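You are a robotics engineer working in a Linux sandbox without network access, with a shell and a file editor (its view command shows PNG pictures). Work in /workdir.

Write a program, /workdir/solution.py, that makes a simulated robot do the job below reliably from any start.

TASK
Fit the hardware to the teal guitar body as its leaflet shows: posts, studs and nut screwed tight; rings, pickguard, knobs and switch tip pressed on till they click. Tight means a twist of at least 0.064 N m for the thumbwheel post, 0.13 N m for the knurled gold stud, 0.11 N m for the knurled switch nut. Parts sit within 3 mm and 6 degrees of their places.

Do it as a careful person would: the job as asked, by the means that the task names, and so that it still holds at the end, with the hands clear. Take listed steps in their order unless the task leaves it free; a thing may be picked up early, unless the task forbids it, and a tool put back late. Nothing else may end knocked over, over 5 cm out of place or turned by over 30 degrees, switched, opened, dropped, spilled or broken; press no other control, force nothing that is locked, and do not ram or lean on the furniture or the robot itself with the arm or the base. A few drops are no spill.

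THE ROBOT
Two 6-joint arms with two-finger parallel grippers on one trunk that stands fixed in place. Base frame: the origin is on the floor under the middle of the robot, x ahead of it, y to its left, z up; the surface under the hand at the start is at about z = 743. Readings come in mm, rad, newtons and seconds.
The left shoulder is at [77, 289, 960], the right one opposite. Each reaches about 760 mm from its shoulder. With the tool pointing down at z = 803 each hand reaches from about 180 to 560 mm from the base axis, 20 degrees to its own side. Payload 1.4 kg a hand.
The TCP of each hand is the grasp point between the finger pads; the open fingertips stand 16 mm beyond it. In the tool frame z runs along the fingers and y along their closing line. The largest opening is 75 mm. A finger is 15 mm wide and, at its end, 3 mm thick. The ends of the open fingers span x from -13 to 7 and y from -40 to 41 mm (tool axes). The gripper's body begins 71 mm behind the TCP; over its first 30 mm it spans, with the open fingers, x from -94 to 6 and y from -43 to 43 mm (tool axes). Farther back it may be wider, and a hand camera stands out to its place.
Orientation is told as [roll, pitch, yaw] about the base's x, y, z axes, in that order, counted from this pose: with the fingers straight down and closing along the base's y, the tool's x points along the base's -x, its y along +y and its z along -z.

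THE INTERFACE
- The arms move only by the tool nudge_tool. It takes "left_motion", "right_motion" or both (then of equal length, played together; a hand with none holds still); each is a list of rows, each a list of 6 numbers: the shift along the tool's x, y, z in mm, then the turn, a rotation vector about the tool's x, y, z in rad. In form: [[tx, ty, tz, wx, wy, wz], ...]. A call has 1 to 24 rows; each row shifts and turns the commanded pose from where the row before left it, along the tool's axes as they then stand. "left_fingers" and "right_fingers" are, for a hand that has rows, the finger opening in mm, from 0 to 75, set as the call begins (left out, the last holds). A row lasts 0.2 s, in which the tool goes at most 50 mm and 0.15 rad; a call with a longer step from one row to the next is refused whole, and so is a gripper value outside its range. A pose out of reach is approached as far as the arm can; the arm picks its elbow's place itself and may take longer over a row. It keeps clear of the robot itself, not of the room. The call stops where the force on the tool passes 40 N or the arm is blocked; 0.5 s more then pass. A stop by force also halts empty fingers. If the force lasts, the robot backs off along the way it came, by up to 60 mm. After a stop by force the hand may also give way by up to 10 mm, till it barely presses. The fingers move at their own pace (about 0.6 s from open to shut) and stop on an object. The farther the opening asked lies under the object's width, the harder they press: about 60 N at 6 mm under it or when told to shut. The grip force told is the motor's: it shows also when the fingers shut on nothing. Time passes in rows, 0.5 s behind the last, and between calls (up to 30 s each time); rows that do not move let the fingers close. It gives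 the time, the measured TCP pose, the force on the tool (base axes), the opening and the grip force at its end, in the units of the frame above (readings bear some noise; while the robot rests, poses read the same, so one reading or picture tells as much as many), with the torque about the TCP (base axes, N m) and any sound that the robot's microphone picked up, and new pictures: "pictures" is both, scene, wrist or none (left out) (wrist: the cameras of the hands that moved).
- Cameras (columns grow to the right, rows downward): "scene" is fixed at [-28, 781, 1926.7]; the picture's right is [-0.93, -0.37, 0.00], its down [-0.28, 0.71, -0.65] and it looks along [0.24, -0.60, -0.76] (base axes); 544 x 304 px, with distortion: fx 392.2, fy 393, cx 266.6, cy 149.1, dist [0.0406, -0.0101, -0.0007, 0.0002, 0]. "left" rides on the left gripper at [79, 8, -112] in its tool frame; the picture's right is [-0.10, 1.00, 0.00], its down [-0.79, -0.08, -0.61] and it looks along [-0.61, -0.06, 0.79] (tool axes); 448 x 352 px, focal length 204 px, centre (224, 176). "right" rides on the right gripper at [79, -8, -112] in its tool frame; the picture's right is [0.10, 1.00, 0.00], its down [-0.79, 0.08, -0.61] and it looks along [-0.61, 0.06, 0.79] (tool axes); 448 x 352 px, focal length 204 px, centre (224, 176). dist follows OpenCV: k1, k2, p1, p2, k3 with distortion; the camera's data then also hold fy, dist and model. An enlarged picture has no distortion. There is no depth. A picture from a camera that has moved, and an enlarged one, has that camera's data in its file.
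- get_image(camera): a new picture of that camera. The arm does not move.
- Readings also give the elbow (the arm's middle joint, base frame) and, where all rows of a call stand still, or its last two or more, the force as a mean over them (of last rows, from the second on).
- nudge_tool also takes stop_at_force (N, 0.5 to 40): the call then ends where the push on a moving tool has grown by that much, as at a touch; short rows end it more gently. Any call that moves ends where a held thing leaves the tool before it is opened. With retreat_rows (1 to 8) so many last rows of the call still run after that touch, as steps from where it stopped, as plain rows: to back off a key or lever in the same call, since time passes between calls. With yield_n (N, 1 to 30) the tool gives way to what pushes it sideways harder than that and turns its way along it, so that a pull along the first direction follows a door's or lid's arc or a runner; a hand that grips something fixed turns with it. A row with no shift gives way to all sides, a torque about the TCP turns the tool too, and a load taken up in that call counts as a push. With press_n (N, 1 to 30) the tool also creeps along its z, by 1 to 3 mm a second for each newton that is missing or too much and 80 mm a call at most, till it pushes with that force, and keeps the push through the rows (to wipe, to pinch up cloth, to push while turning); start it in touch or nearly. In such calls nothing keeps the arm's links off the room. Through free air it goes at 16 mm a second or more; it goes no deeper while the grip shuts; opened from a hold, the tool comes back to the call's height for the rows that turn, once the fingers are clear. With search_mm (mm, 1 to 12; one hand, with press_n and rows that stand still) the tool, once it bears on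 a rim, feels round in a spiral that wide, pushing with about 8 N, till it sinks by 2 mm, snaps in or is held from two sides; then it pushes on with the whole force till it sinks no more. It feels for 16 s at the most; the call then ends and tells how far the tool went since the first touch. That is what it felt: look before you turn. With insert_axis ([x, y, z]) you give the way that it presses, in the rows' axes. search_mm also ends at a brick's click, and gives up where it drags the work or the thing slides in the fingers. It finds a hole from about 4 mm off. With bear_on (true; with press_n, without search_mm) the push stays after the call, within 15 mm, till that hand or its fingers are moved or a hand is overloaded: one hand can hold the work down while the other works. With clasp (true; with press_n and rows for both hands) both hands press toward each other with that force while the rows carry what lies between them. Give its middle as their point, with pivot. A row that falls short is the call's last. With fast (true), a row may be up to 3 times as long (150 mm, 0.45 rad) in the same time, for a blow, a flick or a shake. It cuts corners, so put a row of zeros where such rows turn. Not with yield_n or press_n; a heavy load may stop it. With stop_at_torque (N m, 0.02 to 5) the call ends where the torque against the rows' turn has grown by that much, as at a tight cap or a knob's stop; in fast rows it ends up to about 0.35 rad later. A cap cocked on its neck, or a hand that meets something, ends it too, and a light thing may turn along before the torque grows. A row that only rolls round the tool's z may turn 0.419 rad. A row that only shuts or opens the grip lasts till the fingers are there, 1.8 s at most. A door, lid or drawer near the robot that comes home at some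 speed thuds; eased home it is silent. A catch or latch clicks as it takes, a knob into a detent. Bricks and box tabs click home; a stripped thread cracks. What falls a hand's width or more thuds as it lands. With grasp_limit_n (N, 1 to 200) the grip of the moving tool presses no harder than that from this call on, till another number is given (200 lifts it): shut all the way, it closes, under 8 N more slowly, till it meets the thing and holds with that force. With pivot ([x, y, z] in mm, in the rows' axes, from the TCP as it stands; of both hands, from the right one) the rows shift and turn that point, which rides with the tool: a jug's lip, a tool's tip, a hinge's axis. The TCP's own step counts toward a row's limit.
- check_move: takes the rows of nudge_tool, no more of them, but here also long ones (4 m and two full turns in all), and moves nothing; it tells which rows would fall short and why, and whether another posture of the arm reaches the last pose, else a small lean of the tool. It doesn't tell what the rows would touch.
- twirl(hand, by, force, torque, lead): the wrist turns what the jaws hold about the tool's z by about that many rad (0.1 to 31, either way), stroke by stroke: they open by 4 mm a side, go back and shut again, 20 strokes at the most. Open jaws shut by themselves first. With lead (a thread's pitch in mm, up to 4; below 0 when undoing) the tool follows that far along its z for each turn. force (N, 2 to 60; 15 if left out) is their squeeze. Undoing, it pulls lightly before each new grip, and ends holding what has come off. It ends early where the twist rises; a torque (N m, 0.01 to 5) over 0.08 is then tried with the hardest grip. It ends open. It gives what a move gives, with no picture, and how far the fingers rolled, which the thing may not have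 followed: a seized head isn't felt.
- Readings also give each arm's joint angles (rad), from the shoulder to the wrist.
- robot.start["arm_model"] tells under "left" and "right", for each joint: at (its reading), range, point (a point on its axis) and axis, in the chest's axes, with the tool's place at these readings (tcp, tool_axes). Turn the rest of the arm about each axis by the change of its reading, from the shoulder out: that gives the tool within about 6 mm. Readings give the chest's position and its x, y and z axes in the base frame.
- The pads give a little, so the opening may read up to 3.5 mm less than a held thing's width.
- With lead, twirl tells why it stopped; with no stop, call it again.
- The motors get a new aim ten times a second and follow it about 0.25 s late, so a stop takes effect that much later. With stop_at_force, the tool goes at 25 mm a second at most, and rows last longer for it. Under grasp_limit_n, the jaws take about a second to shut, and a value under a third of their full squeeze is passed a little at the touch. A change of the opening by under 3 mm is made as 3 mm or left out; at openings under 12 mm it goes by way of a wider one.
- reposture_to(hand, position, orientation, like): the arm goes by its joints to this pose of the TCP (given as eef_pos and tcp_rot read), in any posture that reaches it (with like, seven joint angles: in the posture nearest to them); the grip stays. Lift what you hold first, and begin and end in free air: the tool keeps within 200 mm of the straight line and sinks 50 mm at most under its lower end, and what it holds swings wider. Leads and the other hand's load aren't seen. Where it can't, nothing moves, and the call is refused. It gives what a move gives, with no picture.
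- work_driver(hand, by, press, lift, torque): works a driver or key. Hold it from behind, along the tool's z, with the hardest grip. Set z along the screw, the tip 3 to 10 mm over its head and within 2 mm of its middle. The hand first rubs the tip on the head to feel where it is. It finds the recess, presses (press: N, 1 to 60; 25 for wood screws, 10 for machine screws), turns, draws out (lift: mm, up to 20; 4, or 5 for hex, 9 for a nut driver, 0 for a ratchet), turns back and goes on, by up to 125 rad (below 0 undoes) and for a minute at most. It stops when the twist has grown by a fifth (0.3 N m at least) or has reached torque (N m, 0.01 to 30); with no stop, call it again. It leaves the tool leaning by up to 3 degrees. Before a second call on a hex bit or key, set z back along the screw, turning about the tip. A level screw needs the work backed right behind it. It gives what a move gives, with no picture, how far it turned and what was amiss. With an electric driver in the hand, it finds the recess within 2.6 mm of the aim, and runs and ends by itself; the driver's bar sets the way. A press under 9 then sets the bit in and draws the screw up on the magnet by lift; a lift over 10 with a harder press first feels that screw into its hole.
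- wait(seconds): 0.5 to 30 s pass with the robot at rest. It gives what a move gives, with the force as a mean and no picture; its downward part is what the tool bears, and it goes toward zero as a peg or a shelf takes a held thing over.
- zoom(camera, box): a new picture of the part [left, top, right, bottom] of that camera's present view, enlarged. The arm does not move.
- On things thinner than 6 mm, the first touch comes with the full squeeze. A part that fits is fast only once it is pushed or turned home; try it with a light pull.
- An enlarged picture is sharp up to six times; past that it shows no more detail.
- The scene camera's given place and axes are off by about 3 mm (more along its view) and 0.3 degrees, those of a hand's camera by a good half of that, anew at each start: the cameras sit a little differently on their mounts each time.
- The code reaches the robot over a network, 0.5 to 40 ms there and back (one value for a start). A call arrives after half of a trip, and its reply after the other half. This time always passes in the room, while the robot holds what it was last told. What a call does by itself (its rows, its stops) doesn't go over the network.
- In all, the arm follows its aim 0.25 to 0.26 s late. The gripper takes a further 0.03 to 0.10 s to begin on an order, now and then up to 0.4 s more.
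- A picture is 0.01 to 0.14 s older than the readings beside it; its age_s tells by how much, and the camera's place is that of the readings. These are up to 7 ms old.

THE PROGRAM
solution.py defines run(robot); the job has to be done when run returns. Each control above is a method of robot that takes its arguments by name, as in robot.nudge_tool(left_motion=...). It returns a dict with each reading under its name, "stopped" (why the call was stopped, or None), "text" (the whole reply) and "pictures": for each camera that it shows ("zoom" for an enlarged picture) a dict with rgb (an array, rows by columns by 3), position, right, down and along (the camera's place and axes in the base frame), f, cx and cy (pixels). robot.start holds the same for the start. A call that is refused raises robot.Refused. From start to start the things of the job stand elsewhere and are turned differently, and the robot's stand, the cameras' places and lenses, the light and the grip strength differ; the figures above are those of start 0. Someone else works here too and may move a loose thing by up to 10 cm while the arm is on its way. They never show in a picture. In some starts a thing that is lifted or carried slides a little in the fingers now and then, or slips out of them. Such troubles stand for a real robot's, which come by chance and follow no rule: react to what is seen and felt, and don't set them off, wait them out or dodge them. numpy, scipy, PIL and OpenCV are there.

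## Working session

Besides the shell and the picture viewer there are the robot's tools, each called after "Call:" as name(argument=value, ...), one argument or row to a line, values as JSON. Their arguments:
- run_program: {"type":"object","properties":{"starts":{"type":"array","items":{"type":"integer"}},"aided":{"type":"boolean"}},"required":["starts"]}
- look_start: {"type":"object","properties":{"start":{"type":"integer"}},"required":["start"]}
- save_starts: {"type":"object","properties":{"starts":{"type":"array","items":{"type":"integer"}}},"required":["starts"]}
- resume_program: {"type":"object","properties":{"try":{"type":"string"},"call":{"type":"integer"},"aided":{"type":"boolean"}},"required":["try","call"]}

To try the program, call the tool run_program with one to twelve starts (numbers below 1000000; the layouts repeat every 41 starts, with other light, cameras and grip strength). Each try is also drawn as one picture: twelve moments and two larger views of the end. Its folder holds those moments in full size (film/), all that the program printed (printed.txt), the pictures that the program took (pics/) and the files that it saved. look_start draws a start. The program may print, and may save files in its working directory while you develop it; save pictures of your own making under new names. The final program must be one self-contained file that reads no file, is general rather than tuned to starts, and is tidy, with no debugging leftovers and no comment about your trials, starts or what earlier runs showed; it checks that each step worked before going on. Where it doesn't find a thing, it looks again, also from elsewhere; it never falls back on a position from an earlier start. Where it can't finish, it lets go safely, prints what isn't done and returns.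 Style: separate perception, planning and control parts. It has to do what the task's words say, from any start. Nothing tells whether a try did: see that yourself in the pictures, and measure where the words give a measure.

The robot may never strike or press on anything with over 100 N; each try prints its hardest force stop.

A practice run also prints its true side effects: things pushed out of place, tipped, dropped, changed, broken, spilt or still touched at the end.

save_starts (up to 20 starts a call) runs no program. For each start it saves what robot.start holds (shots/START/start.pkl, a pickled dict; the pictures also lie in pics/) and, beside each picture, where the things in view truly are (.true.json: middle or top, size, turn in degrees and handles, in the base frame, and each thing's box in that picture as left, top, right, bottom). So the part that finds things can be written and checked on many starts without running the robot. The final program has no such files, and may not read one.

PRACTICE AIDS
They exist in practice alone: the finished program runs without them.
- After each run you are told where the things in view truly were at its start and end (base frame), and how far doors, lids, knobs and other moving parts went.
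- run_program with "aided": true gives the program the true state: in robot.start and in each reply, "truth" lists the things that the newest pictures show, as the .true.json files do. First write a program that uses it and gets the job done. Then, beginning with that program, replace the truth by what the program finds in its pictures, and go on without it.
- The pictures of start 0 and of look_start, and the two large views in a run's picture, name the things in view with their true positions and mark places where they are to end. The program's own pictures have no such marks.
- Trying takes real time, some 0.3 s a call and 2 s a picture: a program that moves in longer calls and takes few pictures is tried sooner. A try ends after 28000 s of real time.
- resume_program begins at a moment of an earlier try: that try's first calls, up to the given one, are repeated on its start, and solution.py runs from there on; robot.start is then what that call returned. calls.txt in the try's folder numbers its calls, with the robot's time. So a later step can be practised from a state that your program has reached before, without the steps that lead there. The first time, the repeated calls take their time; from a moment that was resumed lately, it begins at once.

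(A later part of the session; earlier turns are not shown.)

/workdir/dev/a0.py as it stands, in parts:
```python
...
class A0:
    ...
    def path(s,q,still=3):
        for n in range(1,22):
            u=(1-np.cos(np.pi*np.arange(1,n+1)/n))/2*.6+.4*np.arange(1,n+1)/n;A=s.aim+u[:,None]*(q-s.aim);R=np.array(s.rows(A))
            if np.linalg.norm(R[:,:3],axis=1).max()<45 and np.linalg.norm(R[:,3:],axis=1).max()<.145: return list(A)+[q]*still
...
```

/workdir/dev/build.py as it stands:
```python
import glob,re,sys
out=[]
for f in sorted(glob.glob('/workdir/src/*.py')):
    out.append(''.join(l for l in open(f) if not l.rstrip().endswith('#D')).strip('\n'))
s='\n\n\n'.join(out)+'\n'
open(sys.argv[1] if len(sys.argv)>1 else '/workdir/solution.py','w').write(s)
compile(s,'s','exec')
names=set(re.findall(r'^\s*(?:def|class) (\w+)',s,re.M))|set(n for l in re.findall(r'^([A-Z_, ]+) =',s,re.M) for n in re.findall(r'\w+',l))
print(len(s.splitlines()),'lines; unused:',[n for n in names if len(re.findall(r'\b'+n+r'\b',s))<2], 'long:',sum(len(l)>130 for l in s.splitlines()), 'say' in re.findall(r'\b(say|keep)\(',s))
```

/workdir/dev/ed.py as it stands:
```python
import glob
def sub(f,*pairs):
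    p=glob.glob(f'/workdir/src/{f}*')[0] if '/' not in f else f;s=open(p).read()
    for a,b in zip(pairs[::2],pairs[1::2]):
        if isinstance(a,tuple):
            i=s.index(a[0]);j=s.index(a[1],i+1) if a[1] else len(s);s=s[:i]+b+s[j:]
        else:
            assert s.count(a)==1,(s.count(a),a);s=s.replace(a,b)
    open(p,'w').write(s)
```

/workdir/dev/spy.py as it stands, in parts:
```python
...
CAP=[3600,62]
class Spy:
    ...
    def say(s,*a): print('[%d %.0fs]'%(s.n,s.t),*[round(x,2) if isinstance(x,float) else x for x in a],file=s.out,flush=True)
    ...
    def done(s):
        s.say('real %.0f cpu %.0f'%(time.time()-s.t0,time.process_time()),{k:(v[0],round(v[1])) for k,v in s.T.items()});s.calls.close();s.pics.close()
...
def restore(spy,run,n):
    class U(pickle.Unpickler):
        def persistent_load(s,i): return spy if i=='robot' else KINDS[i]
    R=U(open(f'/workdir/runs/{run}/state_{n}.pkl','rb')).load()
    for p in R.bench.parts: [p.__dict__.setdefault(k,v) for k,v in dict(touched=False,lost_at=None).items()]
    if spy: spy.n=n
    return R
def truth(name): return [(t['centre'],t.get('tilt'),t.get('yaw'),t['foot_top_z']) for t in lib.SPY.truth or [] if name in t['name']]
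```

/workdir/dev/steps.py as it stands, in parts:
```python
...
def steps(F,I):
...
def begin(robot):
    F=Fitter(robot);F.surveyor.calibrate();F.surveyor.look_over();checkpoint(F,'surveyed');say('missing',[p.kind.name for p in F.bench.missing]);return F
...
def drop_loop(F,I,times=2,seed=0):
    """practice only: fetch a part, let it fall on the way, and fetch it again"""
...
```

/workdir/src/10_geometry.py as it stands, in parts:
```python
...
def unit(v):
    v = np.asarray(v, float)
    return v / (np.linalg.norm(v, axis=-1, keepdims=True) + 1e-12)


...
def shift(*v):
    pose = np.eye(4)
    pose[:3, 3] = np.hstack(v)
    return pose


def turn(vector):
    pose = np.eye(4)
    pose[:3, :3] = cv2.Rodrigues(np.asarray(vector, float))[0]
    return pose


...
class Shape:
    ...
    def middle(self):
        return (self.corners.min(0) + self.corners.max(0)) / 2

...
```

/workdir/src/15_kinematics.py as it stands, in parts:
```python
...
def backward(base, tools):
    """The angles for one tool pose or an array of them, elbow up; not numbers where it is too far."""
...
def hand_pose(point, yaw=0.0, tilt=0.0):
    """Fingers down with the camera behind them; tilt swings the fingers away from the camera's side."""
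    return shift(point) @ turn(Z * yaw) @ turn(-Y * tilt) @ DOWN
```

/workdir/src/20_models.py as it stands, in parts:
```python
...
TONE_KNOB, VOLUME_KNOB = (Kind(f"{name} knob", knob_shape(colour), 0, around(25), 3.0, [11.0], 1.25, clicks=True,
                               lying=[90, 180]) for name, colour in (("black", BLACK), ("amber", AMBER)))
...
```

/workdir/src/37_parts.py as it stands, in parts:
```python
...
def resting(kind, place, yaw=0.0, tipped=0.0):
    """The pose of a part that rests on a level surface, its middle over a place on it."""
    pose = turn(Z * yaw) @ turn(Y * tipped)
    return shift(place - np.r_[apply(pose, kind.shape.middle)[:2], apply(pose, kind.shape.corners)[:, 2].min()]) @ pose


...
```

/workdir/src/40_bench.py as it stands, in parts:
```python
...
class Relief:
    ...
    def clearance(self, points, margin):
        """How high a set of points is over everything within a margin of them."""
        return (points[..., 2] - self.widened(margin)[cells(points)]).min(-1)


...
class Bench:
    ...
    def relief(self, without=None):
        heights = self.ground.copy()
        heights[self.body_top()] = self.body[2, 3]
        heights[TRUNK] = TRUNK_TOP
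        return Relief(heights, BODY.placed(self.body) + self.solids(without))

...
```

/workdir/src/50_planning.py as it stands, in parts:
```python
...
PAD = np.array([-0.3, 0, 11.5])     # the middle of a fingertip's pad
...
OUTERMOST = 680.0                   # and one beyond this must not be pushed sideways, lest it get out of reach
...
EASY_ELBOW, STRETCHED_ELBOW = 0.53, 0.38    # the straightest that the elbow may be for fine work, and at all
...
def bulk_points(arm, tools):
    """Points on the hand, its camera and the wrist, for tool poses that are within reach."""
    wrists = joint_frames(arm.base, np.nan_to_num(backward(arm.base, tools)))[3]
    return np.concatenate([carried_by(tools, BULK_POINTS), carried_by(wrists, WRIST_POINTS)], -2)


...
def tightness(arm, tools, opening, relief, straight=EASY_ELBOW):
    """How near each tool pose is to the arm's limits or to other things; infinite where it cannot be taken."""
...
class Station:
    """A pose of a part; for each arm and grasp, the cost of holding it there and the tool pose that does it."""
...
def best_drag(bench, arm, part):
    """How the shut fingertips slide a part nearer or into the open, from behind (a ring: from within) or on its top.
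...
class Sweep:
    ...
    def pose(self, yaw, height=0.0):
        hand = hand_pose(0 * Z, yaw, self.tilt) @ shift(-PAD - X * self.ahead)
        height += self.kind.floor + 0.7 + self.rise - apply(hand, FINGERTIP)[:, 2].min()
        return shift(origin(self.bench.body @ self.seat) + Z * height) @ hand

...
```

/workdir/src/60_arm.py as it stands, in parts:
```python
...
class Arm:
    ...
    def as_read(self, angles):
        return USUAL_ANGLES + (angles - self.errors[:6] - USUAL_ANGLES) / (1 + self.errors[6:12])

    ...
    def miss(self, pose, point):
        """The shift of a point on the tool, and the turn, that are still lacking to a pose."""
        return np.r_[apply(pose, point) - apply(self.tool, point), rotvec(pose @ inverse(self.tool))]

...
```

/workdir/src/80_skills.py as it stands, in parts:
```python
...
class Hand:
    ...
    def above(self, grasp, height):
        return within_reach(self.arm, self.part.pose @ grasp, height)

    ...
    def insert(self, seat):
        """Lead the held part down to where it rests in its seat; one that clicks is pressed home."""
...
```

```bash
cd /workdir && cat > dev/e153.py <<'EOF'
import sys; sys.path.insert(0,'/workdir/dev')
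from ed import sub
sub('50',
'''    """How the shut fingertips slide a part nearer or into the open, from behind (a ring: from within) or on its top.

    Gives the cost, the tool's first pose in the part's frame, and its way.
''',
'''    """How the shut fingertips slide a part nearer or into the open: from behind (a ring: from within), or else by
    bearing on its far edge, as steeply as can be, or on its top.

    Gives the cost, the tool's first pose in the part's frame, and its way.
''',
'''    hands = np.array([hand_pose(0 * Z, outward, tilt) @ turn(Z * roll)
                      for tilt in np.arange(0.3 * far, 1.15, 0.06) for roll in np.linspace(-1.6, 1.6, 5)])
''',
'''    tilts = np.arange(0.7, 1.15, 0.02) if distance > OUTERMOST else np.arange(0.3 * far, 1.15, 0.06)
    hands = np.array([hand_pose(0 * Z, outward, tilt) @ turn(Z * roll) for tilt in tilts for roll in np.linspace(-1.6, 1.6, 5)])
''',
'''        tools = np.array([hands] + [shift(back * gap - Z * min(top - foot - 0.5, 6)) @ hands for gap in behind])
        costs = tightness(arm, shift(afloat) @ tools, 0, relief, STRETCHED_ELBOW)
        costs += 2 * hands[:, 2, 2] + np.r_[7 + (top - foot) / 2, behind / 20][:, None] + (2 if far else 0.5) * abs(bend)
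''',
'''        on_edge = shift(back * (((corners - hook) @ back).max() + OVERHANG)) @ hands
        tools = np.array([hands, on_edge] + [shift(back * gap - Z * min(top - foot - 0.5, 6)) @ hands for gap in behind])
        costs = tightness(arm, shift(afloat) @ tools, 0, relief, STRETCHED_ELBOW)
        costs += 2 * hands[:, 2, 2] + np.r_[7 + (top - foot) / 2, 5, behind / 20][:, None] + (2 if far else 0.5) * abs(bend)
        costs[1] += 6 * abs(bend) + 50 * np.maximum(hands[:, 2, 2] + 0.65, 0) if distance > OUTERMOST else np.inf
''',
'''VIEWING_LINE =''',
'''OVERHANG = 4.0                      # of fingertips that bear on such a part's far edge
VIEWING_LINE =''')
sub('80',
'''        low, part.touched = self.above(start, -11), True
''',
'''        say(' over', arm.miss(part.pose @ start, PAD)[:3], arm.motors, arm.force)  #D
        low, part.touched = self.above(start, -11), True
''')
sub('90','f"a {kind.name} could not be fitted"','f"the {kind.name} could not be fitted"')
EOF
python dev/e153.py; diff src_bak_046/70_survey.py src_exp_tow/70_survey.py; cp src_exp_tow/70_survey.py src/70_survey.py
cat > dev/d153.py <<'EOF'
import sys; sys.path.insert(0,'/workdir/dev')
from spy import *
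for s in (250,332):
    n=max(int(f.split('_')[-1][:-4]) for f in glob.glob(f'runs/048_start{s}/state_*.pkl'))
    F=restore(None,f'048_start{s}',n);b=F.bench;arm=F.robot.arms[0]
    far=max((p for p in b.parts if p.kind is VOLUME_KNOB),key=lambda p:p.middle[0])
    u=unit(np.r_[(far.middle-arm.base)[:2],0]);print(s,n,b.table,far.pose[2,3])
    for r in (690,700,708,714,720,726,732,738,744):
        far.pose=resting(VOLUME_KNOB,np.r_[(arm.base+u*r)[:2],far.pose[2,3]])
        t0=time.time();print(r,'take %.1f'%Station(far.kind,far.pose,[arm],b,b.relief(far)).costs.min(),end=' ');c,st,w=best_drag(b,arm,far)
        T=far.pose@st;print('      ',arm.as_read(backward(arm.base,T)),'clear %.0f'%b.relief(far).clearance(bulk_points(arm,T),4),'%.1fs'%(time.time()-t0))
EOF
python dev/d153.py
```

```text
158c158
<             raise Trouble(f"a {part.kind.name} is nowhere to be seen")
---
>             raise Trouble(f"the {part.kind.name} is nowhere to be seen")
250 177 740.085758872807 737.0684708653101
690 take 5.0 drag amber knob -2.6 [-25.1    6.78   0.  ] tilt 0.88 side -0.77 [23.17 -6.26  9.56]
       [-0.16  1.42  0.74  0.11 -0.08  1.57] clear 14 1.2s
700 take 6.0 drag amber knob -1.33 [-25.1    6.78   0.  ] tilt 0.88 side -0.77 [20.27 -5.48  9.56]
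       [-0.17  1.48  0.62  0.17 -0.08  1.58] clear 14 1.0s
708 take 8.1 drag amber knob 1.85 [-23.57 -10.99   0.  ] tilt 0.98 side 0.6 [21.75 10.14 12.29]
       [-0.27  1.53  0.48  0.16  0.   -0.76] clear 11 0.8s
714 take inf drag amber knob 3.37 [-23.57 -10.99   0.  ] tilt 1.02 side 0.61 [19.03  8.87 12.36]
       [-0.27  1.52  0.54  0.07  0.01 -0.76] clear 6 0.5s
720 take inf drag amber knob 6.55 [-25.1    6.78   0.  ] tilt 0.94 side -0.81 [15.93 -4.3  15.57]
       [-0.17  1.58  0.45  0.19 -0.08  1.58] clear 15 0.6s
726 take inf drag amber knob 11.16 [-21.25  14.97   0.  ] tilt 0.98 side -0.83 [13.48 -9.5  15.57]
       [-0.18  1.59  0.46  0.13 -0.07  1.59] clear 11 0.5s
732 take inf drag amber knob 12.02 [-25.1    6.78   0.  ] tilt 0.98 side -0.83 [-0.   -0.   15.57]
       [-0.17  1.49  0.67  0.02 -0.08  1.58] clear 11 0.4s
738 take inf drag amber knob 12.91 [-25.1    6.78   0.  ] tilt 0.98 side -0.83 [-0.   -0.   15.57]
       [-0.17  1.55  0.55  0.08 -0.08  1.58] clear 11 0.4s
744 take inf drag amber knob 22.2 [-25.1    6.78   0.  ] tilt 1.1 side 0.64 [-0.    0.   18.49]
       [-0.29  1.59  0.44  0.03  0.03 -0.75] clear -0 0.3s
332 182 740.1269573479225 735.4510530498574
690 take 5.0 drag amber knob -2.24 [-25.11   6.74   0.  ] tilt 0.88 side -0.77 [26.08 -7.    9.56]
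       [-0.16  1.46  0.69  0.14 -0.08  1.58] clear 12 0.9s
700 take 6.0 drag amber knob -0.91 [-25.11   6.74   0.  ] tilt 0.86 side 0.76 [20.28 -5.44  9.56]
       [-0.31  1.51  0.55  0.24  0.04 -1.52] clear 14 0.7s
708 take 8.2 drag amber knob 1.91 [-23.55 -11.02   0.  ] tilt 0.98 side 0.6 [21.74 10.17 12.29]
       [-0.27  1.54  0.47  0.16  0.   -0.76] clear 10 0.8s
714 take inf drag amber knob 3.39 [-23.55 -11.02   0.  ] tilt 0.98 side -0.83 [24.45 11.45  9.57]
       [-0.13  1.56  0.56  0.06 -0.11  1.57] clear 4 0.8s
720 take inf drag amber knob 6.61 [-25.11   6.74   0.  ] tilt 0.94 side -0.81 [15.94 -4.28 15.57]
       [-0.16  1.59  0.44  0.19 -0.08  1.58] clear 13 0.8s
726 take inf drag amber knob 11.21 [-21.28  14.94   0.  ] tilt 0.98 side -0.83 [13.49 -9.48 15.57]
       [-0.17  1.6   0.44  0.13 -0.07  1.59] clear 10 0.7s
732 take inf drag amber knob 12.05 [-25.11   6.74   0.  ] tilt 0.98 side -0.83 [-0.   -0.   15.57]
       [-0.16  1.5   0.66  0.02 -0.08  1.58] clear 10 0.6s
738 take inf drag amber knob 12.96 [-25.11   6.74   0.  ] tilt 0.98 side -0.83 [-0.   -0.   15.57]
       [-0.16  1.56  0.54  0.09 -0.08  1.59] clear 10 0.5s
744 take inf drag amber knob 22.27 [-25.11   6.74   0.  ] tilt 1.1 side 0.64 [ 0.   -0.   18.49]
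       [-0.29  1.6   0.42  0.03  0.03 -0.75] clear -2 0.4s
```

```bash
cd /workdir && cat > dev/e154.py <<'EOF'
import sys; sys.path.insert(0,'/workdir/dev')
from ed import sub
sub('50','7 + (top - foot) / 2, 5, behind','7 + (top - foot) / 2, 2, behind',
'costs[1] += 6 * abs(bend) + 50 *','costs[1] += 12 * abs(bend) + 40 *','OVERHANG = 4.0','OVERHANG = 3.5')
EOF
python dev/e154.py; python dev/d153.py | grep take
cat > solution.py <<'EOF'
import sys; sys.path.insert(0,'/workdir/dev')
from spy import *
import traceback
def run(robot):
    robot=Spy(robot)
    try: work(robot)
    except Exception: say("".join(l for l in traceback.format_exc().splitlines(1) if not l.startswith("    ")))
    finally: robot.done()
from steps import *
def work(robot):
    CAP[:]=330,11
    F=begin(robot);b=F.bench;steps(F,[2])
    part=max((p for p in b.parts if p.kind is VOLUME_KNOB),key=lambda p:p.middle[0])
    F.reluctance=lambda p,s:0 if p is part else 1e9
    drop_loop(F,[16],0);say('LIES',truth('amber'))
EOF
```

```text
690 take 5.0 drag amber knob -2.6 [-25.1    6.78   0.  ] tilt 0.88 side -0.77 [23.17 -6.26  9.56]
700 take 6.0 drag amber knob -1.37 [-25.1    6.78   0.  ] tilt 0.86 side -0.76 [15.45 -4.17 15.56]
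708 take 8.1 drag amber knob -0.16 [-25.1    6.78   0.  ] tilt 0.88 side 0.77 [15.45 -4.17 15.56]
714 take inf drag amber knob 1.19 [-25.1    6.78   0.  ] tilt 0.9 side 0.78 [15.45 -4.17 15.56]
720 take inf drag amber knob 2.81 [-25.1    6.78   0.  ] tilt 0.94 side -0.81 [15.45 -4.17 15.57]
726 take inf drag amber knob 7.38 [-25.1    6.78   0.  ] tilt 1.0 side 0.84 [15.45 -4.17 15.57]
732 take inf drag amber knob 9.41 [-25.1    6.78   0.  ] tilt 1.04 side 0.86 [15.45 -4.17 15.57]
738 take inf drag amber knob 12.91 [-25.1    6.78   0.  ] tilt 0.98 side -0.83 [-0.   -0.   15.57]
744 take inf drag amber knob 22.2 [-25.1    6.78   0.  ] tilt 1.1 side 0.64 [-0.    0.   18.49]
690 take 5.0 drag amber knob -2.24 [-25.11   6.74   0.  ] tilt 0.88 side -0.77 [26.08 -7.    9.56]
700 take 6.0 drag amber knob -1.33 [-25.11   6.74   0.  ] tilt 0.86 side -0.76 [15.45 -4.15 15.56]
708 take 8.2 drag amber knob -0.11 [-25.11   6.74   0.  ] tilt 0.88 side 0.77 [15.45 -4.15 15.56]
714 take inf drag amber knob 1.24 [-25.11   6.74   0.  ] tilt 0.9 side -0.78 [15.45 -4.15 15.56]
720 take inf drag amber knob 2.86 [-25.11   6.74   0.  ] tilt 0.94 side -0.81 [15.45 -4.15 15.57]
726 take inf drag amber knob 9.26 [-21.28  14.94   0.  ] tilt 0.98 side -0.83 [13.08 -9.19 15.57]
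732 take inf drag amber knob 9.47 [-25.11   6.74   0.  ] tilt 1.04 side 0.86 [15.45 -4.15 15.57]
738 take inf drag amber knob 12.96 [-25.11   6.74   0.  ] tilt 0.98 side -0.83 [-0.   -0.   15.57]
744 take inf drag amber knob 22.27 [-25.11   6.74   0.  ] tilt 1.1 side 0.64 [ 0.   -0.   18.49]
```

Call:
run_program(
  starts=[250,86,127,168,209,332],
  aided=true,
)

```text
start 250: the program ran to its end; ended at 335 s after 299 calls; force stops 0; side effects: none; picture: runs/049_start250/film.png
truly, at the start (base frame, mm): cream humbucker middle [276.0, -595.0, 751.0], turned -176.0 degrees; silver humbucker middle [275.0, -392.0, 751.0], turned 87.0 degrees; black humbucker middle [299.0, -501.0, 751.0], turned -56.0 degrees; saddle bridge middle [320.0, 285.0, 746.0], turned 73.0 degrees; gold tailpiece middle [558.0, 189.0, 747.0], turned 101.0 degrees; round switch plate middle [646.0, -555.0, 741.0], turned 149.0 degrees; thumbwheel post middle [604.0, 105.0, 755.0], turned 96.0 degrees; thumbwheel post middle [478.0, 159.0, 755.0], turned 27.0 degrees; knurled gold stud middle [392.0, 362.0, 753.0], turned 88.0 degrees; knurled gold stud middle [334.0, 201.0, 753.0], turned 66.0 degrees; pickup ring middle [428.0, -428.0, 744.0], turned -97.0 degrees; pickup ring middle [433.0, -511.0, 744.0], turned -85.0 degrees; pickup ring middle [394.0, -587.0, 744.0], turned 101.0 degrees; cream pickguard middle [546.0, -466.0, 755.0], turned -90.0 degrees; amber volume knob middle [759.0, 118.0, 748.0], turned -143.0 degrees; amber volume knob middle [524.0, 301.0, 748.0], turned -159.0 degrees
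truly, at the end (base frame, mm): cream humbucker middle [276.0, -595.0, 751.0], turned -176.0 degrees; silver humbucker middle [275.0, -392.0, 751.0], turned 87.0 degrees; black humbucker middle [299.0, -501.0, 751.0], turned -56.0 degrees; saddle bridge middle [320.0, 285.0, 746.0], turned 73.0 degrees; gold tailpiece middle [420.0, -25.0, 792.0], turned 90.0 degrees; round switch plate middle [646.0, -555.0, 741.0], turned 149.0 degrees; thumbwheel post middle [604.0, 105.0, 755.0], turned 96.0 degrees; thumbwheel post middle [478.0, 159.0, 755.0], turned 27.0 degrees; knurled gold stud middle [334.0, 201.0, 753.0], turned 66.0 degrees; pickup ring middle [428.0, -428.0, 744.0], turned -97.0 degrees; pickup ring middle [433.0, -511.0, 744.0], turned -85.0 degrees; pickup ring middle [394.0, -587.0, 744.0], turned 101.0 degrees; cream pickguard middle [546.0, -466.0, 755.0], turned -90.0 degrees; amber volume knob middle [506.0, 208.0, 748.0], turned -93.0 degrees; amber volume knob middle [524.0, 301.0, 748.0], turned -159.0 degrees; black tone knob middle [362.0, 121.0, 748.0], turned -149.0 degrees

start 86: the program ran to its end; ended at 329 s after 293 calls; force stops 0; side effects: none; picture: runs/049_start86/film.png
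truly, at the start (base frame, mm): cream humbucker middle [276.0, -596.0, 751.0], turned -176.0 degrees; silver humbucker middle [275.0, -392.0, 751.0], turned 87.0 degrees; black humbucker middle [299.0, -502.0, 751.0], turned -56.0 degrees; saddle bridge middle [320.0, 284.0, 746.0], turned 73.0 degrees; gold tailpiece middle [558.0, 189.0, 747.0], turned 101.0 degrees; round switch plate middle [646.0, -556.0, 741.0], turned 149.0 degrees; thumbwheel post middle [604.0, 105.0, 755.0], turned 96.0 degrees; thumbwheel post middle [478.0, 159.0, 755.0], turned 27.0 degrees; knurled gold stud middle [392.0, 362.0, 753.0], turned 88.0 degrees; knurled gold stud middle [334.0, 201.0, 753.0], turned 66.0 degrees; pickup ring middle [428.0, -428.0, 744.0], turned -97.0 degrees; pickup ring middle [433.0, -511.0, 744.0], turned -85.0 degrees; pickup ring middle [394.0, -587.0, 744.0], turned 101.0 degrees; cream pickguard middle [545.0, -467.0, 755.0], turned -90.0 degrees; amber volume knob middle [759.0, 118.0, 748.0], turned -143.0 degrees; amber volume knob middle [524.0, 301.0, 748.0], turned -159.0 degrees
truly, at the end (base frame, mm): cream humbucker middle [276.0, -596.0, 751.0], turned -176.0 degrees; silver humbucker middle [275.0, -392.0, 751.0], turned 87.0 degrees; black humbucker middle [299.0, -502.0, 751.0], turned -56.0 degrees; saddle bridge middle [320.0, 284.0, 746.0], turned 73.0 degrees; gold tailpiece middle [419.0, -25.0, 792.0], turned 90.0 degrees; round switch plate middle [646.0, -556.0, 741.0], turned 149.0 degrees; thumbwheel post middle [604.0, 105.0, 755.0], turned 96.0 degrees; thumbwheel post middle [478.0, 159.0, 755.0], turned 27.0 degrees; knurled gold stud middle [392.0, 362.0, 753.0], turned 88.0 degrees; knurled gold stud middle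 [334.0, 201.0, 753.0], turned 66.0 degrees; pickup ring middle [428.0, -428.0, 744.0], turned -97.0 degrees; pickup ring middle [433.0, -511.0, 744.0], turned -85.0 degrees; pickup ring middle [394.0, -587.0, 744.0], turned 101.0 degrees; cream pickguard middle [545.0, -467.0, 755.0], turned -90.0 degrees; amber volume knob middle [509.0, 206.0, 748.0], turned -65.0 degrees; amber volume knob middle [524.0, 301.0, 748.0], turned -159.0 degrees

start 127: the program ran to its end; ended at 381 s after 330 calls; force stops 0; side effects: eg tail is still touched; picture: runs/049_start127/film.png
truly, at the start (base frame, mm): cream humbucker middle [276.0, -596.0, 751.0], turned -176.0 degrees; silver humbucker middle [275.0, -392.0, 751.0], turned 87.0 degrees; black humbucker middle [299.0, -502.0, 751.0], turned -56.0 degrees; saddle bridge middle [320.0, 284.0, 746.0], turned 73.0 degrees; gold tailpiece middle [558.0, 189.0, 747.0], turned 101.0 degrees; round switch plate middle [646.0, -556.0, 741.0], turned 149.0 degrees; thumbwheel post middle [604.0, 105.0, 755.0], turned 96.0 degrees; thumbwheel post middle [478.0, 159.0, 755.0], turned 27.0 degrees; knurled gold stud middle [392.0, 362.0, 753.0], turned 88.0 degrees; knurled gold stud middle [334.0, 201.0, 753.0], turned 66.0 degrees; pickup ring middle [428.0, -428.0, 744.0], turned -97.0 degrees; pickup ring middle [433.0, -511.0, 744.0], turned -85.0 degrees; pickup ring middle [394.0, -587.0, 744.0], turned 101.0 degrees; cream pickguard middle [545.0, -467.0, 755.0], turned -90.0 degrees; amber volume knob middle [759.0, 118.0, 748.0], turned -143.0 degrees; amber volume knob middle [524.0, 301.0, 748.0], turned -159.0 degrees
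truly, at the end (base frame, mm): cream humbucker middle [276.0, -596.0, 751.0], turned -176.0 degrees; silver humbucker middle [275.0, -392.0, 751.0], turned 87.0 degrees; black humbucker middle [299.0, -502.0, 751.0], turned -56.0 degrees; saddle bridge middle [320.0, 284.0, 746.0], turned 73.0 degrees; gold tailpiece middle [420.0, -25.0, 792.0], turned -90.0 degrees; round switch plate middle [646.0, -556.0, 741.0], turned 149.0 degrees; thumbwheel post middle [604.0, 105.0, 755.0], turned 96.0 degrees; thumbwheel post middle [478.0, 159.0, 755.0], turned 27.0 degrees; knurled gold stud middle [392.0, 362.0, 753.0], turned 88.0 degrees; knurled gold stud middle [334.0, 201.0, 753.0], turned 66.0 degrees; pickup ring middle [428.0, -428.0, 744.0], turned -97.0 degrees; pickup ring middle [433.0, -511.0, 744.0], turned -85.0 degrees; pickup ring middle [394.0, -587.0, 744.0], turned 101.0 degrees; cream pickguard middle [545.0, -467.0, 755.0], turned -90.0 degrees; amber volume knob middle [759.0, 118.0, 748.0], turned -143.0 degrees; amber volume knob middle [524.0, 301.0, 748.0], turned -159.0 degrees
Trying again: the left arm: stopped in row 10 (left hand): the held thing left the tool; the commanded pose is now the measured one.

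start 168: the program ran to its end; ended at 304 s after 274 calls; force stops 0; side effects: none; picture: runs/049_start168/film.png
truly, at the start (base frame, mm): cream humbucker middle [276.0, -596.0, 751.0], turned -176.0 degrees; silver humbucker middle [275.0, -392.0, 751.0], turned 87.0 degrees; black humbucker middle [299.0, -502.0, 751.0], turned -56.0 degrees; saddle bridge middle [320.0, 284.0, 746.0], turned 73.0 degrees; gold tailpiece middle [558.0, 189.0, 747.0], turned 101.0 degrees; round switch plate middle [646.0, -556.0, 741.0], turned 149.0 degrees; thumbwheel post middle [604.0, 105.0, 755.0], turned 96.0 degrees; thumbwheel post middle [478.0, 159.0, 755.0], turned 27.0 degrees; knurled gold stud middle [392.0, 362.0, 753.0], turned 88.0 degrees; knurled gold stud middle [334.0, 201.0, 753.0], turned 66.0 degrees; pickup ring middle [428.0, -428.0, 744.0], turned -97.0 degrees; pickup ring middle [433.0, -511.0, 744.0], turned -85.0 degrees; pickup ring middle [394.0, -587.0, 744.0], turned 101.0 degrees; cream pickguard middle [545.0, -467.0, 755.0], turned -90.0 degrees; amber volume knob middle [759.0, 118.0, 748.0], turned -143.0 degrees; amber volume knob middle [524.0, 301.0, 748.0], turned -159.0 degrees
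truly, at the end (base frame, mm): cream humbucker middle [276.0, -596.0, 751.0], turned -176.0 degrees; silver humbucker middle [275.0, -392.0, 751.0], turned 87.0 degrees; black humbucker middle [299.0, -502.0, 751.0], turned -56.0 degrees; saddle bridge middle [320.0, 284.0, 746.0], turned 73.0 degrees; gold tailpiece middle [419.0, -25.0, 792.0], turned 90.0 degrees; round switch plate middle [646.0, -556.0, 741.0], turned 149.0 degrees; thumbwheel post middle [604.0, 105.0, 755.0], turned 96.0 degrees; thumbwheel post middle [478.0, 159.0, 755.0], turned 27.0 degrees; knurled gold stud middle [392.0, 362.0, 753.0], turned 88.0 degrees; knurled gold stud middle [334.0, 201.0, 753.0], turned 66.0 degrees; pickup ring middle [428.0, -428.0, 744.0], turned -97.0 degrees; pickup ring middle [433.0, -511.0, 744.0], turned -85.0 degrees; pickup ring middle [394.0, -587.0, 744.0], turned 101.0 degrees; cream pickguard middle [545.0, -467.0, 755.0], turned -90.0 degrees; amber volume knob middle [510.0, 217.0, 748.0], turned -50.0 degrees; amber volume knob middle [524.0, 301.0, 748.0], turned -159.0 degrees

start 209: the program ran to its end; ended at 327 s after 280 calls; force stops 0; side effects: none; picture: runs/049_start209/film.png
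truly, at the start (base frame, mm): cream humbucker middle [276.0, -596.0, 751.0], turned -176.0 degrees; silver humbucker middle [275.0, -392.0, 751.0], turned 87.0 degrees; black humbucker middle [299.0, -502.0, 751.0], turned -56.0 degrees; saddle bridge middle [320.0, 284.0, 746.0], turned 73.0 degrees; gold tailpiece middle [558.0, 189.0, 747.0], turned 101.0 degrees; round switch plate middle [646.0, -556.0, 741.0], turned 149.0 degrees; thumbwheel post middle [478.0, 159.0, 755.0], turned 27.0 degrees; knurled gold stud middle [392.0, 362.0, 753.0], turned 88.0 degrees; knurled gold stud middle [334.0, 201.0, 753.0], turned 66.0 degrees; pickup ring middle [428.0, -428.0, 744.0], turned -97.0 degrees; pickup ring middle [433.0, -511.0, 744.0], turned -85.0 degrees; pickup ring middle [394.0, -587.0, 744.0], turned 101.0 degrees; cream pickguard middle [545.0, -467.0, 755.0], turned -90.0 degrees; amber volume knob middle [759.0, 118.0, 748.0], turned -143.0 degrees; amber volume knob middle [524.0, 301.0, 748.0], turned -159.0 degrees; black tone knob middle [321.0, 346.0, 748.0], turned 8.0 degrees
truly, at the end (base frame, mm): cream humbucker middle [276.0, -596.0, 751.0], turned -176.0 degrees; silver humbucker middle [275.0, -392.0, 751.0], turned 87.0 degrees; black humbucker middle [299.0, -502.0, 751.0], turned -56.0 degrees; saddle bridge middle [320.0, 284.0, 746.0], turned 73.0 degrees; gold tailpiece middle [421.0, -26.0, 792.0], turned 90.0 degrees; round switch plate middle [646.0, -556.0, 741.0], turned 149.0 degrees; thumbwheel post middle [604.0, 105.0, 755.0], turned 96.0 degrees; knurled gold stud middle [334.0, 201.0, 753.0], turned 66.0 degrees; pickup ring middle [428.0, -428.0, 744.0], turned -97.0 degrees; pickup ring middle [433.0,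 -511.0, 744.0], turned -85.0 degrees; pickup ring middle [394.0, -587.0, 744.0], turned 101.0 degrees; cream pickguard middle [545.0, -467.0, 755.0], turned -90.0 degrees; amber volume knob middle [509.0, 204.0, 748.0], turned -62.0 degrees; amber volume knob middle [524.0, 301.0, 748.0], turned -159.0 degrees; black tone knob middle [321.0, 346.0, 748.0], turned 8.0 degrees; black tone knob middle [362.0, 121.0, 748.0], turned -149.0 degrees

start 332: the program ran to its end; ended at 276 s after 250 calls; force stops 0; side effects: none; picture: runs/049_start332/film.png
truly, at the start (base frame, mm): cream humbucker middle [276.0, -596.0, 751.0], turned -176.0 degrees; silver humbucker middle [275.0, -392.0, 751.0], turned 87.0 degrees; black humbucker middle [299.0, -502.0, 751.0], turned -56.0 degrees; saddle bridge middle [320.0, 284.0, 746.0], turned 73.0 degrees; gold tailpiece middle [558.0, 189.0, 747.0], turned 101.0 degrees; round switch plate middle [646.0, -556.0, 741.0], turned 149.0 degrees; thumbwheel post middle [478.0, 159.0, 755.0], turned 27.0 degrees; knurled gold stud middle [392.0, 362.0, 753.0], turned 88.0 degrees; knurled gold stud middle [334.0, 201.0, 753.0], turned 66.0 degrees; pickup ring middle [428.0, -428.0, 744.0], turned -97.0 degrees; pickup ring middle [433.0, -511.0, 744.0], turned -85.0 degrees; pickup ring middle [394.0, -587.0, 744.0], turned 101.0 degrees; cream pickguard middle [545.0, -467.0, 755.0], turned -90.0 degrees; amber volume knob middle [759.0, 118.0, 748.0], turned -143.0 degrees; amber volume knob middle [524.0, 301.0, 748.0], turned -159.0 degrees; black tone knob middle [321.0, 346.0, 748.0], turned 8.0 degrees
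truly, at the end (base frame, mm): cream humbucker middle [276.0, -596.0, 751.0], turned -176.0 degrees; silver humbucker middle [275.0, -392.0, 751.0], turned 87.0 degrees; black humbucker middle [299.0, -502.0, 751.0], turned -56.0 degrees; gold tailpiece middle [420.0, -26.0, 792.0], turned 90.0 degrees; round switch plate middle [646.0, -556.0, 741.0], turned 149.0 degrees; thumbwheel post middle [604.0, 105.0, 755.0], turned 96.0 degrees; knurled gold stud middle [334.0, 201.0, 753.0], turned 66.0 degrees; pickup ring middle [428.0, -428.0, 744.0], turned -97.0 degrees; pickup ring middle [433.0, -511.0, 744.0], turned -85.0 degrees; pickup ring middle [394.0, -587.0, 744.0], turned 101.0 degrees; cream pickguard middle [545.0, -467.0, 755.0], turned -90.0 degrees; amber volume knob middle [449.0, 20.0, 793.0], turned 130.0 degrees; amber volume knob middle [524.0, 301.0, 748.0], turned -159.0 degrees; black tone knob middle [362.0, 121.0, 748.0], turned -149.0 degrees; teal guitar body middle [419.0, -146.0, 778.0], turned -90.0 degrees; guitar body leaflet middle [749.0, -190.0, 873.0], turned -107.0 degrees
```

```bash
cd /workdir && cp solution.py dev/harness_knob.py && cp solution_v046.py solution.py; for s in 250 86 127 168 209 332; do echo "## $s"; sed -n '/===== 16/,$p' runs/049_start$s/notes.txt | grep -E "dragged| over |assigned amber|closed|LIES|TROUBLE|>>|drag amber|FAILED|CRASH" | awk '{k=$3; if(k==p&&k=="drag"){l=$0}else{if(l)print l;l=$0};p=k}END{print l}' | cut -c1-150 | head -16; done
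```

```text
## 250
[205 202s] drag amber knob 7.38 [-25.04   6.98   0.  ] tilt 1.0 side 0.84 [15.43 -4.22 15.57]
[211 216s]  over [-1.4   2.15 -6.99] [-0.32  1.55  0.53  0.06  0.04 -1.54] [-2.1  0.1  1.1]
[212 220s]  dragged [ 3.7 -0.8  3.2] [-22.24   6.38   6.95]
[226 229s]   assigned amber knob 0.96 [740.53 114.9  745.72] 0.01
[230 238s] drag amber knob -0.87 [-25.07   6.9    0.  ] tilt 0.86 side -0.76 [15.57 -3.64 15.56]
[236 251s]  over [-2.43  0.57 -5.26] [-0.17  1.48  0.56  0.23 -0.07  1.58] [-2.9  1.6  1.1]
[237 255s]  dragged [ 3.7 -1.1  4.3] [-21.81   6.24   6.8 ]
[251 264s]   assigned amber knob 0.95 [718.5  120.43 744.65] 0.01
[263 285s]  closed 23.7 12.25 31 [ 0.59 -0.26 -0.03]
[284 312s]  closed 23.7 12.25 31 [ 0.97 -0.23  0.15]
[299 335s] LIES [([506.0, 208.0, 748.0], 0, -93.0, [740.0, 755.0]), ([524.0, 301.0, 748.0], 0, -159.0, [740.0, 755.0])]
## 86
[199 202s] drag amber knob 7.53 [-25.04   6.99   0.  ] tilt 1.0 side -0.84 [15.52 -3.88 15.57]
[204 208s]  over [-0.76  0.36 -2.28] [-0.18  1.58  0.49  0.08 -0.08  1.58] [-6.4  2.2  2.8]
[205 211s]  dragged [ 3.3 -1.   2.9] [-21.26   6.49   6.89]
[219 220s]   assigned amber knob 0.92 [741.34 113.48 744.6 ] 0.01
[223 230s] drag amber knob -0.61 [-25.05   6.97   0.  ] tilt 0.86 side 0.76 [15.23 -4.85 15.56]
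[228 236s]  over [-1.15  1.45 -0.76] [-0.32  1.49  0.56  0.24  0.04 -1.52] [-0.2 -0.6  0.4]
[229 239s]  dragged [ 3.8 -0.1  3.8] [-22.49   5.1    5.44]
[243 248s]   assigned amber knob 0.92 [719.58 119.84 744.32] 0.01
[253 268s]  closed 23.7 12.25 31 [-2.7   0.9   0.36]
[277 301s]  closed 23.7 12.25 31 [-1.15  0.03  0.15]
[293 329s] LIES [([509.0, 206.0, 748.0], 0, -65.0, [740.0, 755.0]), ([524.0, 301.0, 748.0], 0, -159.0, [740.0, 755.0])]
## 127

## 168
[182 186s] drag amber knob 7.88 [-25.04   7.01   0.  ] tilt 1.0 side 0.84 [15.57 -3.65 15.57]
[188 198s]  over [-1.6   0.68 -2.41] [-0.32  1.59  0.47  0.09  0.05 -1.54] [ 2.1 -0.9 -1.6]
[189 202s]  dragged [ 4.  -1.4  3.7] [-21.82   6.56   6.49]
[203 211s]   assigned amber knob 0.94 [740.08 113.31 744.85] 0.01
[206 218s] drag amber knob -0.72 [-25.05   6.97   0.  ] tilt 0.86 side -0.76 [15.54 -3.78 15.56]
[211 225s]  over [-0.55  0.4  -0.49] [-0.17  1.49  0.55  0.26 -0.08  1.57] [-3.   0.4  1.3]
[212 228s]  dragged [ 3.7 -0.8  3.1] [-21.78   5.61   5.84]
[226 237s]   assigned amber knob 0.95 [718.53 119.88 745.09] 0.01
[235 254s]  closed 23.8 12.25 31 [-0.05  0.01  0.03]
[259 281s]  closed 23.2 12.25 31 [-0.22  0.09 -0.22]
[274 304s] LIES [([510.0, 217.0, 748.0], 0, -50.0, [740.0, 755.0]), ([524.0, 301.0, 748.0], 0, -159.0, [740.0, 755.0])]
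## 209
[178 184s] drag amber knob 7.85 [-25.04   7.     0.  ] tilt 1.0 side 0.84 [15.22 -4.88 15.57]
[184 197s]  over [-0.04  0.27  0.95] [-0.33  1.56  0.54  0.05  0.04 -1.54] [-0.7 -0.4  0.1]
[185 200s]  dragged [ 3.7 -1.   2.8] [-20.14   6.05   6.91]
[199 210s]   assigned amber knob 0.92 [740.93 113.78 746.17] 0.01
[202 218s] drag amber knob -0.4 [-25.05   6.96   0.  ] tilt 0.86 side 0.76 [15.53 -3.83 15.56]
[208 231s]  over [-1.    0.83 -5.09] [-0.32  1.47  0.57  0.24  0.03 -1.53] [-0.5 -0.3  1.4]
[209 234s]  dragged [ 4.5 -0.5  2.7] [-21.38   5.98   7.12]
[223 244s]   assigned amber knob 0.93 [722.88 119.41 744.77] 0.01
[239 267s]  closed 23.7 12.25 31 [-1.61  0.49  0.22]
[264 300s]  closed 23.7 12.25 31 [-0.73  0.05 -0.2 ]
[280 327s] LIES [([509.0, 204.0, 748.0], 0, -62.0, [740.0, 755.0]), ([524.0, 301.0, 748.0], 0, -159.0, [740.0, 755.0])]
## 332
[182 187s] drag amber knob 7.71 [-25.04   6.99   0.  ] tilt 1.0 side 0.84 [15.3  -4.66 15.57]
[188 200s]  over [-1.84  2.09 -7.02] [-0.33  1.57  0.49  0.09  0.04 -1.53] [-2.5  1.3  0.9]
[189 204s]  dragged [ 4.7 -0.8  2.7] [-20.43   5.77   7.82]
[203 213s]   assigned amber knob 0.94 [741.34 114.3  746.21] 0.0
[216 234s]  closed 23.6 12.25 31 [ 0.25 -0.11  0.01]
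[236 258s]  closed 23.8 12.25 31 [ 1.18 -0.96  0.08]
[250 276s] LIES [([449.0, 20.0, 793.0], 0, 130.0, [785.0, 800.0]), ([524.0, 301.0, 748.0], 0, -159.0, [740.0, 755.0])]
```

```bash
cd /workdir && sed -n '/===== 2/,$p' runs/049_start127/notes.txt | grep -E "TROUBLE|plan|drag|>>|closed|assigned|FAILED|CRASH|cap| at " | grep -v "total inf" | cut -c1-190 | head -50; python dev/build.py /workdir/solution_v050.py; diff solution_v046.py solution_v050.py
```

```text
[139 117s] plan tailpiece n 1 total 1.64 pick 0.33 put 1.3 left w 17.2 tilt 0.25 0.26 side 0.01 0.0 lean 0.01 0.0 from [559.27 185.45 735.19] to 0 [417.52 -33.5  785.02] mins [0.33 9.19]
[144 154s] plan tailpiece n 1 total 1.61 pick 0.95 put 0.66 left w 17.2 tilt 0.17 0.17 side -0.0 0.0 lean 0.0 0.0 from [560.89 180.66 737.68] to 0 [417.52 -33.5  785.02] mins [0.34 8.76]
[153 162s]  closed 17.3 8.74 23.2 [ 2.06 -0.21  0.3 ]
[156 166s]    >> nudge_tool {'stopped': 'stopped in row 10 (left hand): the held thing left the tool; the commanded pose is now the measured one', 'stopped in row 10 (left hand)': 'the held 
[156 166s] TROUBLE the left arm: stopped in row 10 (left hand): the held thing left the tool; the commanded pose is now the measured one [('fit_part', 117), ('set_in', 93), ('bring', 197), (
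[179 192s]   assigned tailpiece 0.74 [478.89  71.45 749.39] 0.04
[179 192s] plan tailpiece n 1 total 1.56 pick 0.89 put 0.67 left w 17.2 tilt 0.21 0.17 side -0.0 0.0 lean 0.04 0.0 from [479.17  71.42 742.39] to 0 [418.88 -33.35 785.23] mins [0.4  2.92]
[182 197s] drag tailpiece 1.54 [-16.62  20.     0.  ] tilt 2.89 side 0.06 [-16.84  -8.94   5.87]
[185 204s] drag tailpiece 1.69 [-16.59  20.02   0.  ] tilt 2.88 side 0.04 [-19.18  -7.06   6.47]
[191 214s]  dragged [ 2.3 -2.6 -1.4] [-11.36  12.71   5.15]
[204 220s]   assigned tailpiece 0.86 [472.43  77.94 744.58] 0.25
[204 220s] plan tailpiece n 1 total 5.23 pick 2.52 put 2.71 left w 17.2 tilt 0.25 0.17 side -0.24 0.0 lean 0.25 0.0 from [473.   76.3 737.8] to 0 [418.88 -33.35 785.23] mins [2.3  5.81]
[207 248s] drag tailpiece 0.89 [-22.54  12.96   0.  ] tilt 2.88 side 0.13 [-19.24   8.55   5.66]
[210 255s] drag tailpiece 0.89 [-22.54  12.96   0.  ] tilt 2.83 side 0.22 [-19.05   8.52   4.43]
[216 266s]  dragged [ 3.1 -2.3 -0.1] [-13.89   5.1    6.37]
[229 272s]   assigned tailpiece 0.78 [461.98  78.16 750.1 ] 0.03
[229 272s] plan tailpiece n 79 total 7.17 pick 4.45 put 2.71 left w 17.2 tilt 0.2 0.17 side -0.02 0.0 lean 0.03 0.0 from [462.19  78.08 743.11] to 0 [418.88 -33.35 785.23] mins [2.41 4.58]
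[232 302s] plan tailpiece n 79 total 5.84 pick 1.77 put 4.07 left w 17.2 tilt 0.35 0.35 side -0.0 0.0 lean 0.0 0.0 from [460.76  77.56 745.27] to 0 [418.88 -33.35 785.23] mins [1.77 2.41]
[241 311s]  closed 17.0 8.74 23.2 [0.11 0.36 1.51]
[247 317s]  at [ 1.39  1.58 10.7   0.59 -0.28 -0.38] F [-1.1  1.9 -0.4] open 17.0
[250 318s]  at [ 0.56  0.31  7.34  0.13 -0.25 -0.1 ] F [ 0.1 -0.2  0.2] open 17.0
[256 321s]  at [-0.86 -0.94  7.42 -0.05 -0.05  0.02] F [0.  0.7 1.6] open 17.0
[259 323s]  at [-0.85 -1.02  7.38  0.23 -0.17  0.08] F [-3.5  3.7  4.7] open 17.0
[262 328s]  at [-2.73 -3.39  7.46 -0.25  0.73 -0.19] F [ 1.7 -1.8  0.2] open 17.0
[265 334s]  at [-1.9  -3.62  7.47  0.48  0.28  0.1 ] F [ 1.1 -1.4  1.2] open 17.0
[270 337s]  at [-0.33 -2.39  7.26  0.07  0.26  0.09] F [ 2.4 -2.8 -1.9] open 17.0
[278 342s]  at [-0.41 -2.34  7.28  0.15  0.13  0.04] F [-2.   2.7  1.3] open 17.0
[286 347s]  at [-0.69 -2.32  7.29  0.17  0.18  0.31] F [-3.2  3.7  1.7] open 17.0
[294 352s]  at [-0.71 -2.33  7.43  0.42 -0.06 -0.03] F [-3.3  2.2  2. ] open 17.0
[297 353s]  at [-0.78 -2.4   7.43  0.45 -0.09 -0.02] F [-2.3  1.7  5.1] open 17.0
[300 359s]  at [-2.79 -2.71  7.49 -0.26  0.96 -0.47] F [ 2.4 -1.7  1.1] open 17.0
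[303 364s]  at [-1.75 -2.96  7.3   0.21  0.32 -0.18] F [ 0.9 -1.3  2.4] open 17.0
[308 368s]  at [ 1.36 -0.4   8.81  0.04  0.36  0.05] F [ 2.5 -1.2 -1.2] open 17.0
[318 374s]  at [ 1.18 -0.12  7.28  0.06  0.46 -0.04] F [ 0.25 -0.04  4.33] open 17.0
[326 378s]  at [ 0.86 -0.21  7.25  0.03  0.37 -0.05] F [-0.05 -0.02  4.53] open 17.0
SystemError: cap
2959 lines; unused: ['__call__'] long: 6 False
1523a1524
> OVERHANG = 3.5                      # of fingertips that bear on such a part's far edge
1780c1781,1782
<     """How the shut fingertips slide a part nearer or into the open, from behind (a ring: from within) or on its top.
---
>     """How the shut fingertips slide a part nearer or into the open: from behind (a ring: from within), or else by
>     bearing on its far edge, as steeply as can be, or on its top.
1791,1792c1793,1794
<     hands = np.array([hand_pose(0 * Z, outward, tilt) @ turn(Z * roll)
<                       for tilt in np.arange(0.3 * far, 1.15, 0.06) for roll in np.linspace(-1.6, 1.6, 5)])
---
>     tilts = np.arange(0.7, 1.15, 0.02) if distance > OUTERMOST else np.arange(0.3 * far, 1.15, 0.06)
>     hands = np.array([hand_pose(0 * Z, outward, tilt) @ turn(Z * roll) for tilt in tilts for roll in np.linspace(-1.6, 1.6, 5)])
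1801c1803,1804
<         tools = np.array([hands] + [shift(back * gap - Z * min(top - foot - 0.5, 6)) @ hands for gap in behind])
---
>         on_edge = shift(back * (((corners - hook) @ back).max() + OVERHANG)) @ hands
>         tools = np.array([hands, on_edge] + [shift(back * gap - Z * min(top - foot - 0.5, 6)) @ hands for gap in behind])
1803c1806,1807
<         costs += 2 * hands[:, 2, 2] + np.r_[7 + (top - foot) / 2, behind / 20][:, None] + (2 if far else 0.5) * abs(bend)
---
>         costs += 2 * hands[:, 2, 2] + np.r_[7 + (top - foot) / 2, 2, behind / 20][:, None] + (2 if far else 0.5) * abs(bend)
>         costs[1] += 12 * abs(bend) + 40 * np.maximum(hands[:, 2, 2] + 0.65, 0) if distance > OUTERMOST else np.inf
2360c2364
<             raise Trouble(f"a {part.kind.name} is nowhere to be seen")
---
>             raise Trouble(f"the {part.kind.name} is nowhere to be seen")
2772c2776
<         raise Trouble(f"a {kind.name} could not be fitted")
---
>         raise Trouble(f"the {kind.name} could not be fitted")
```

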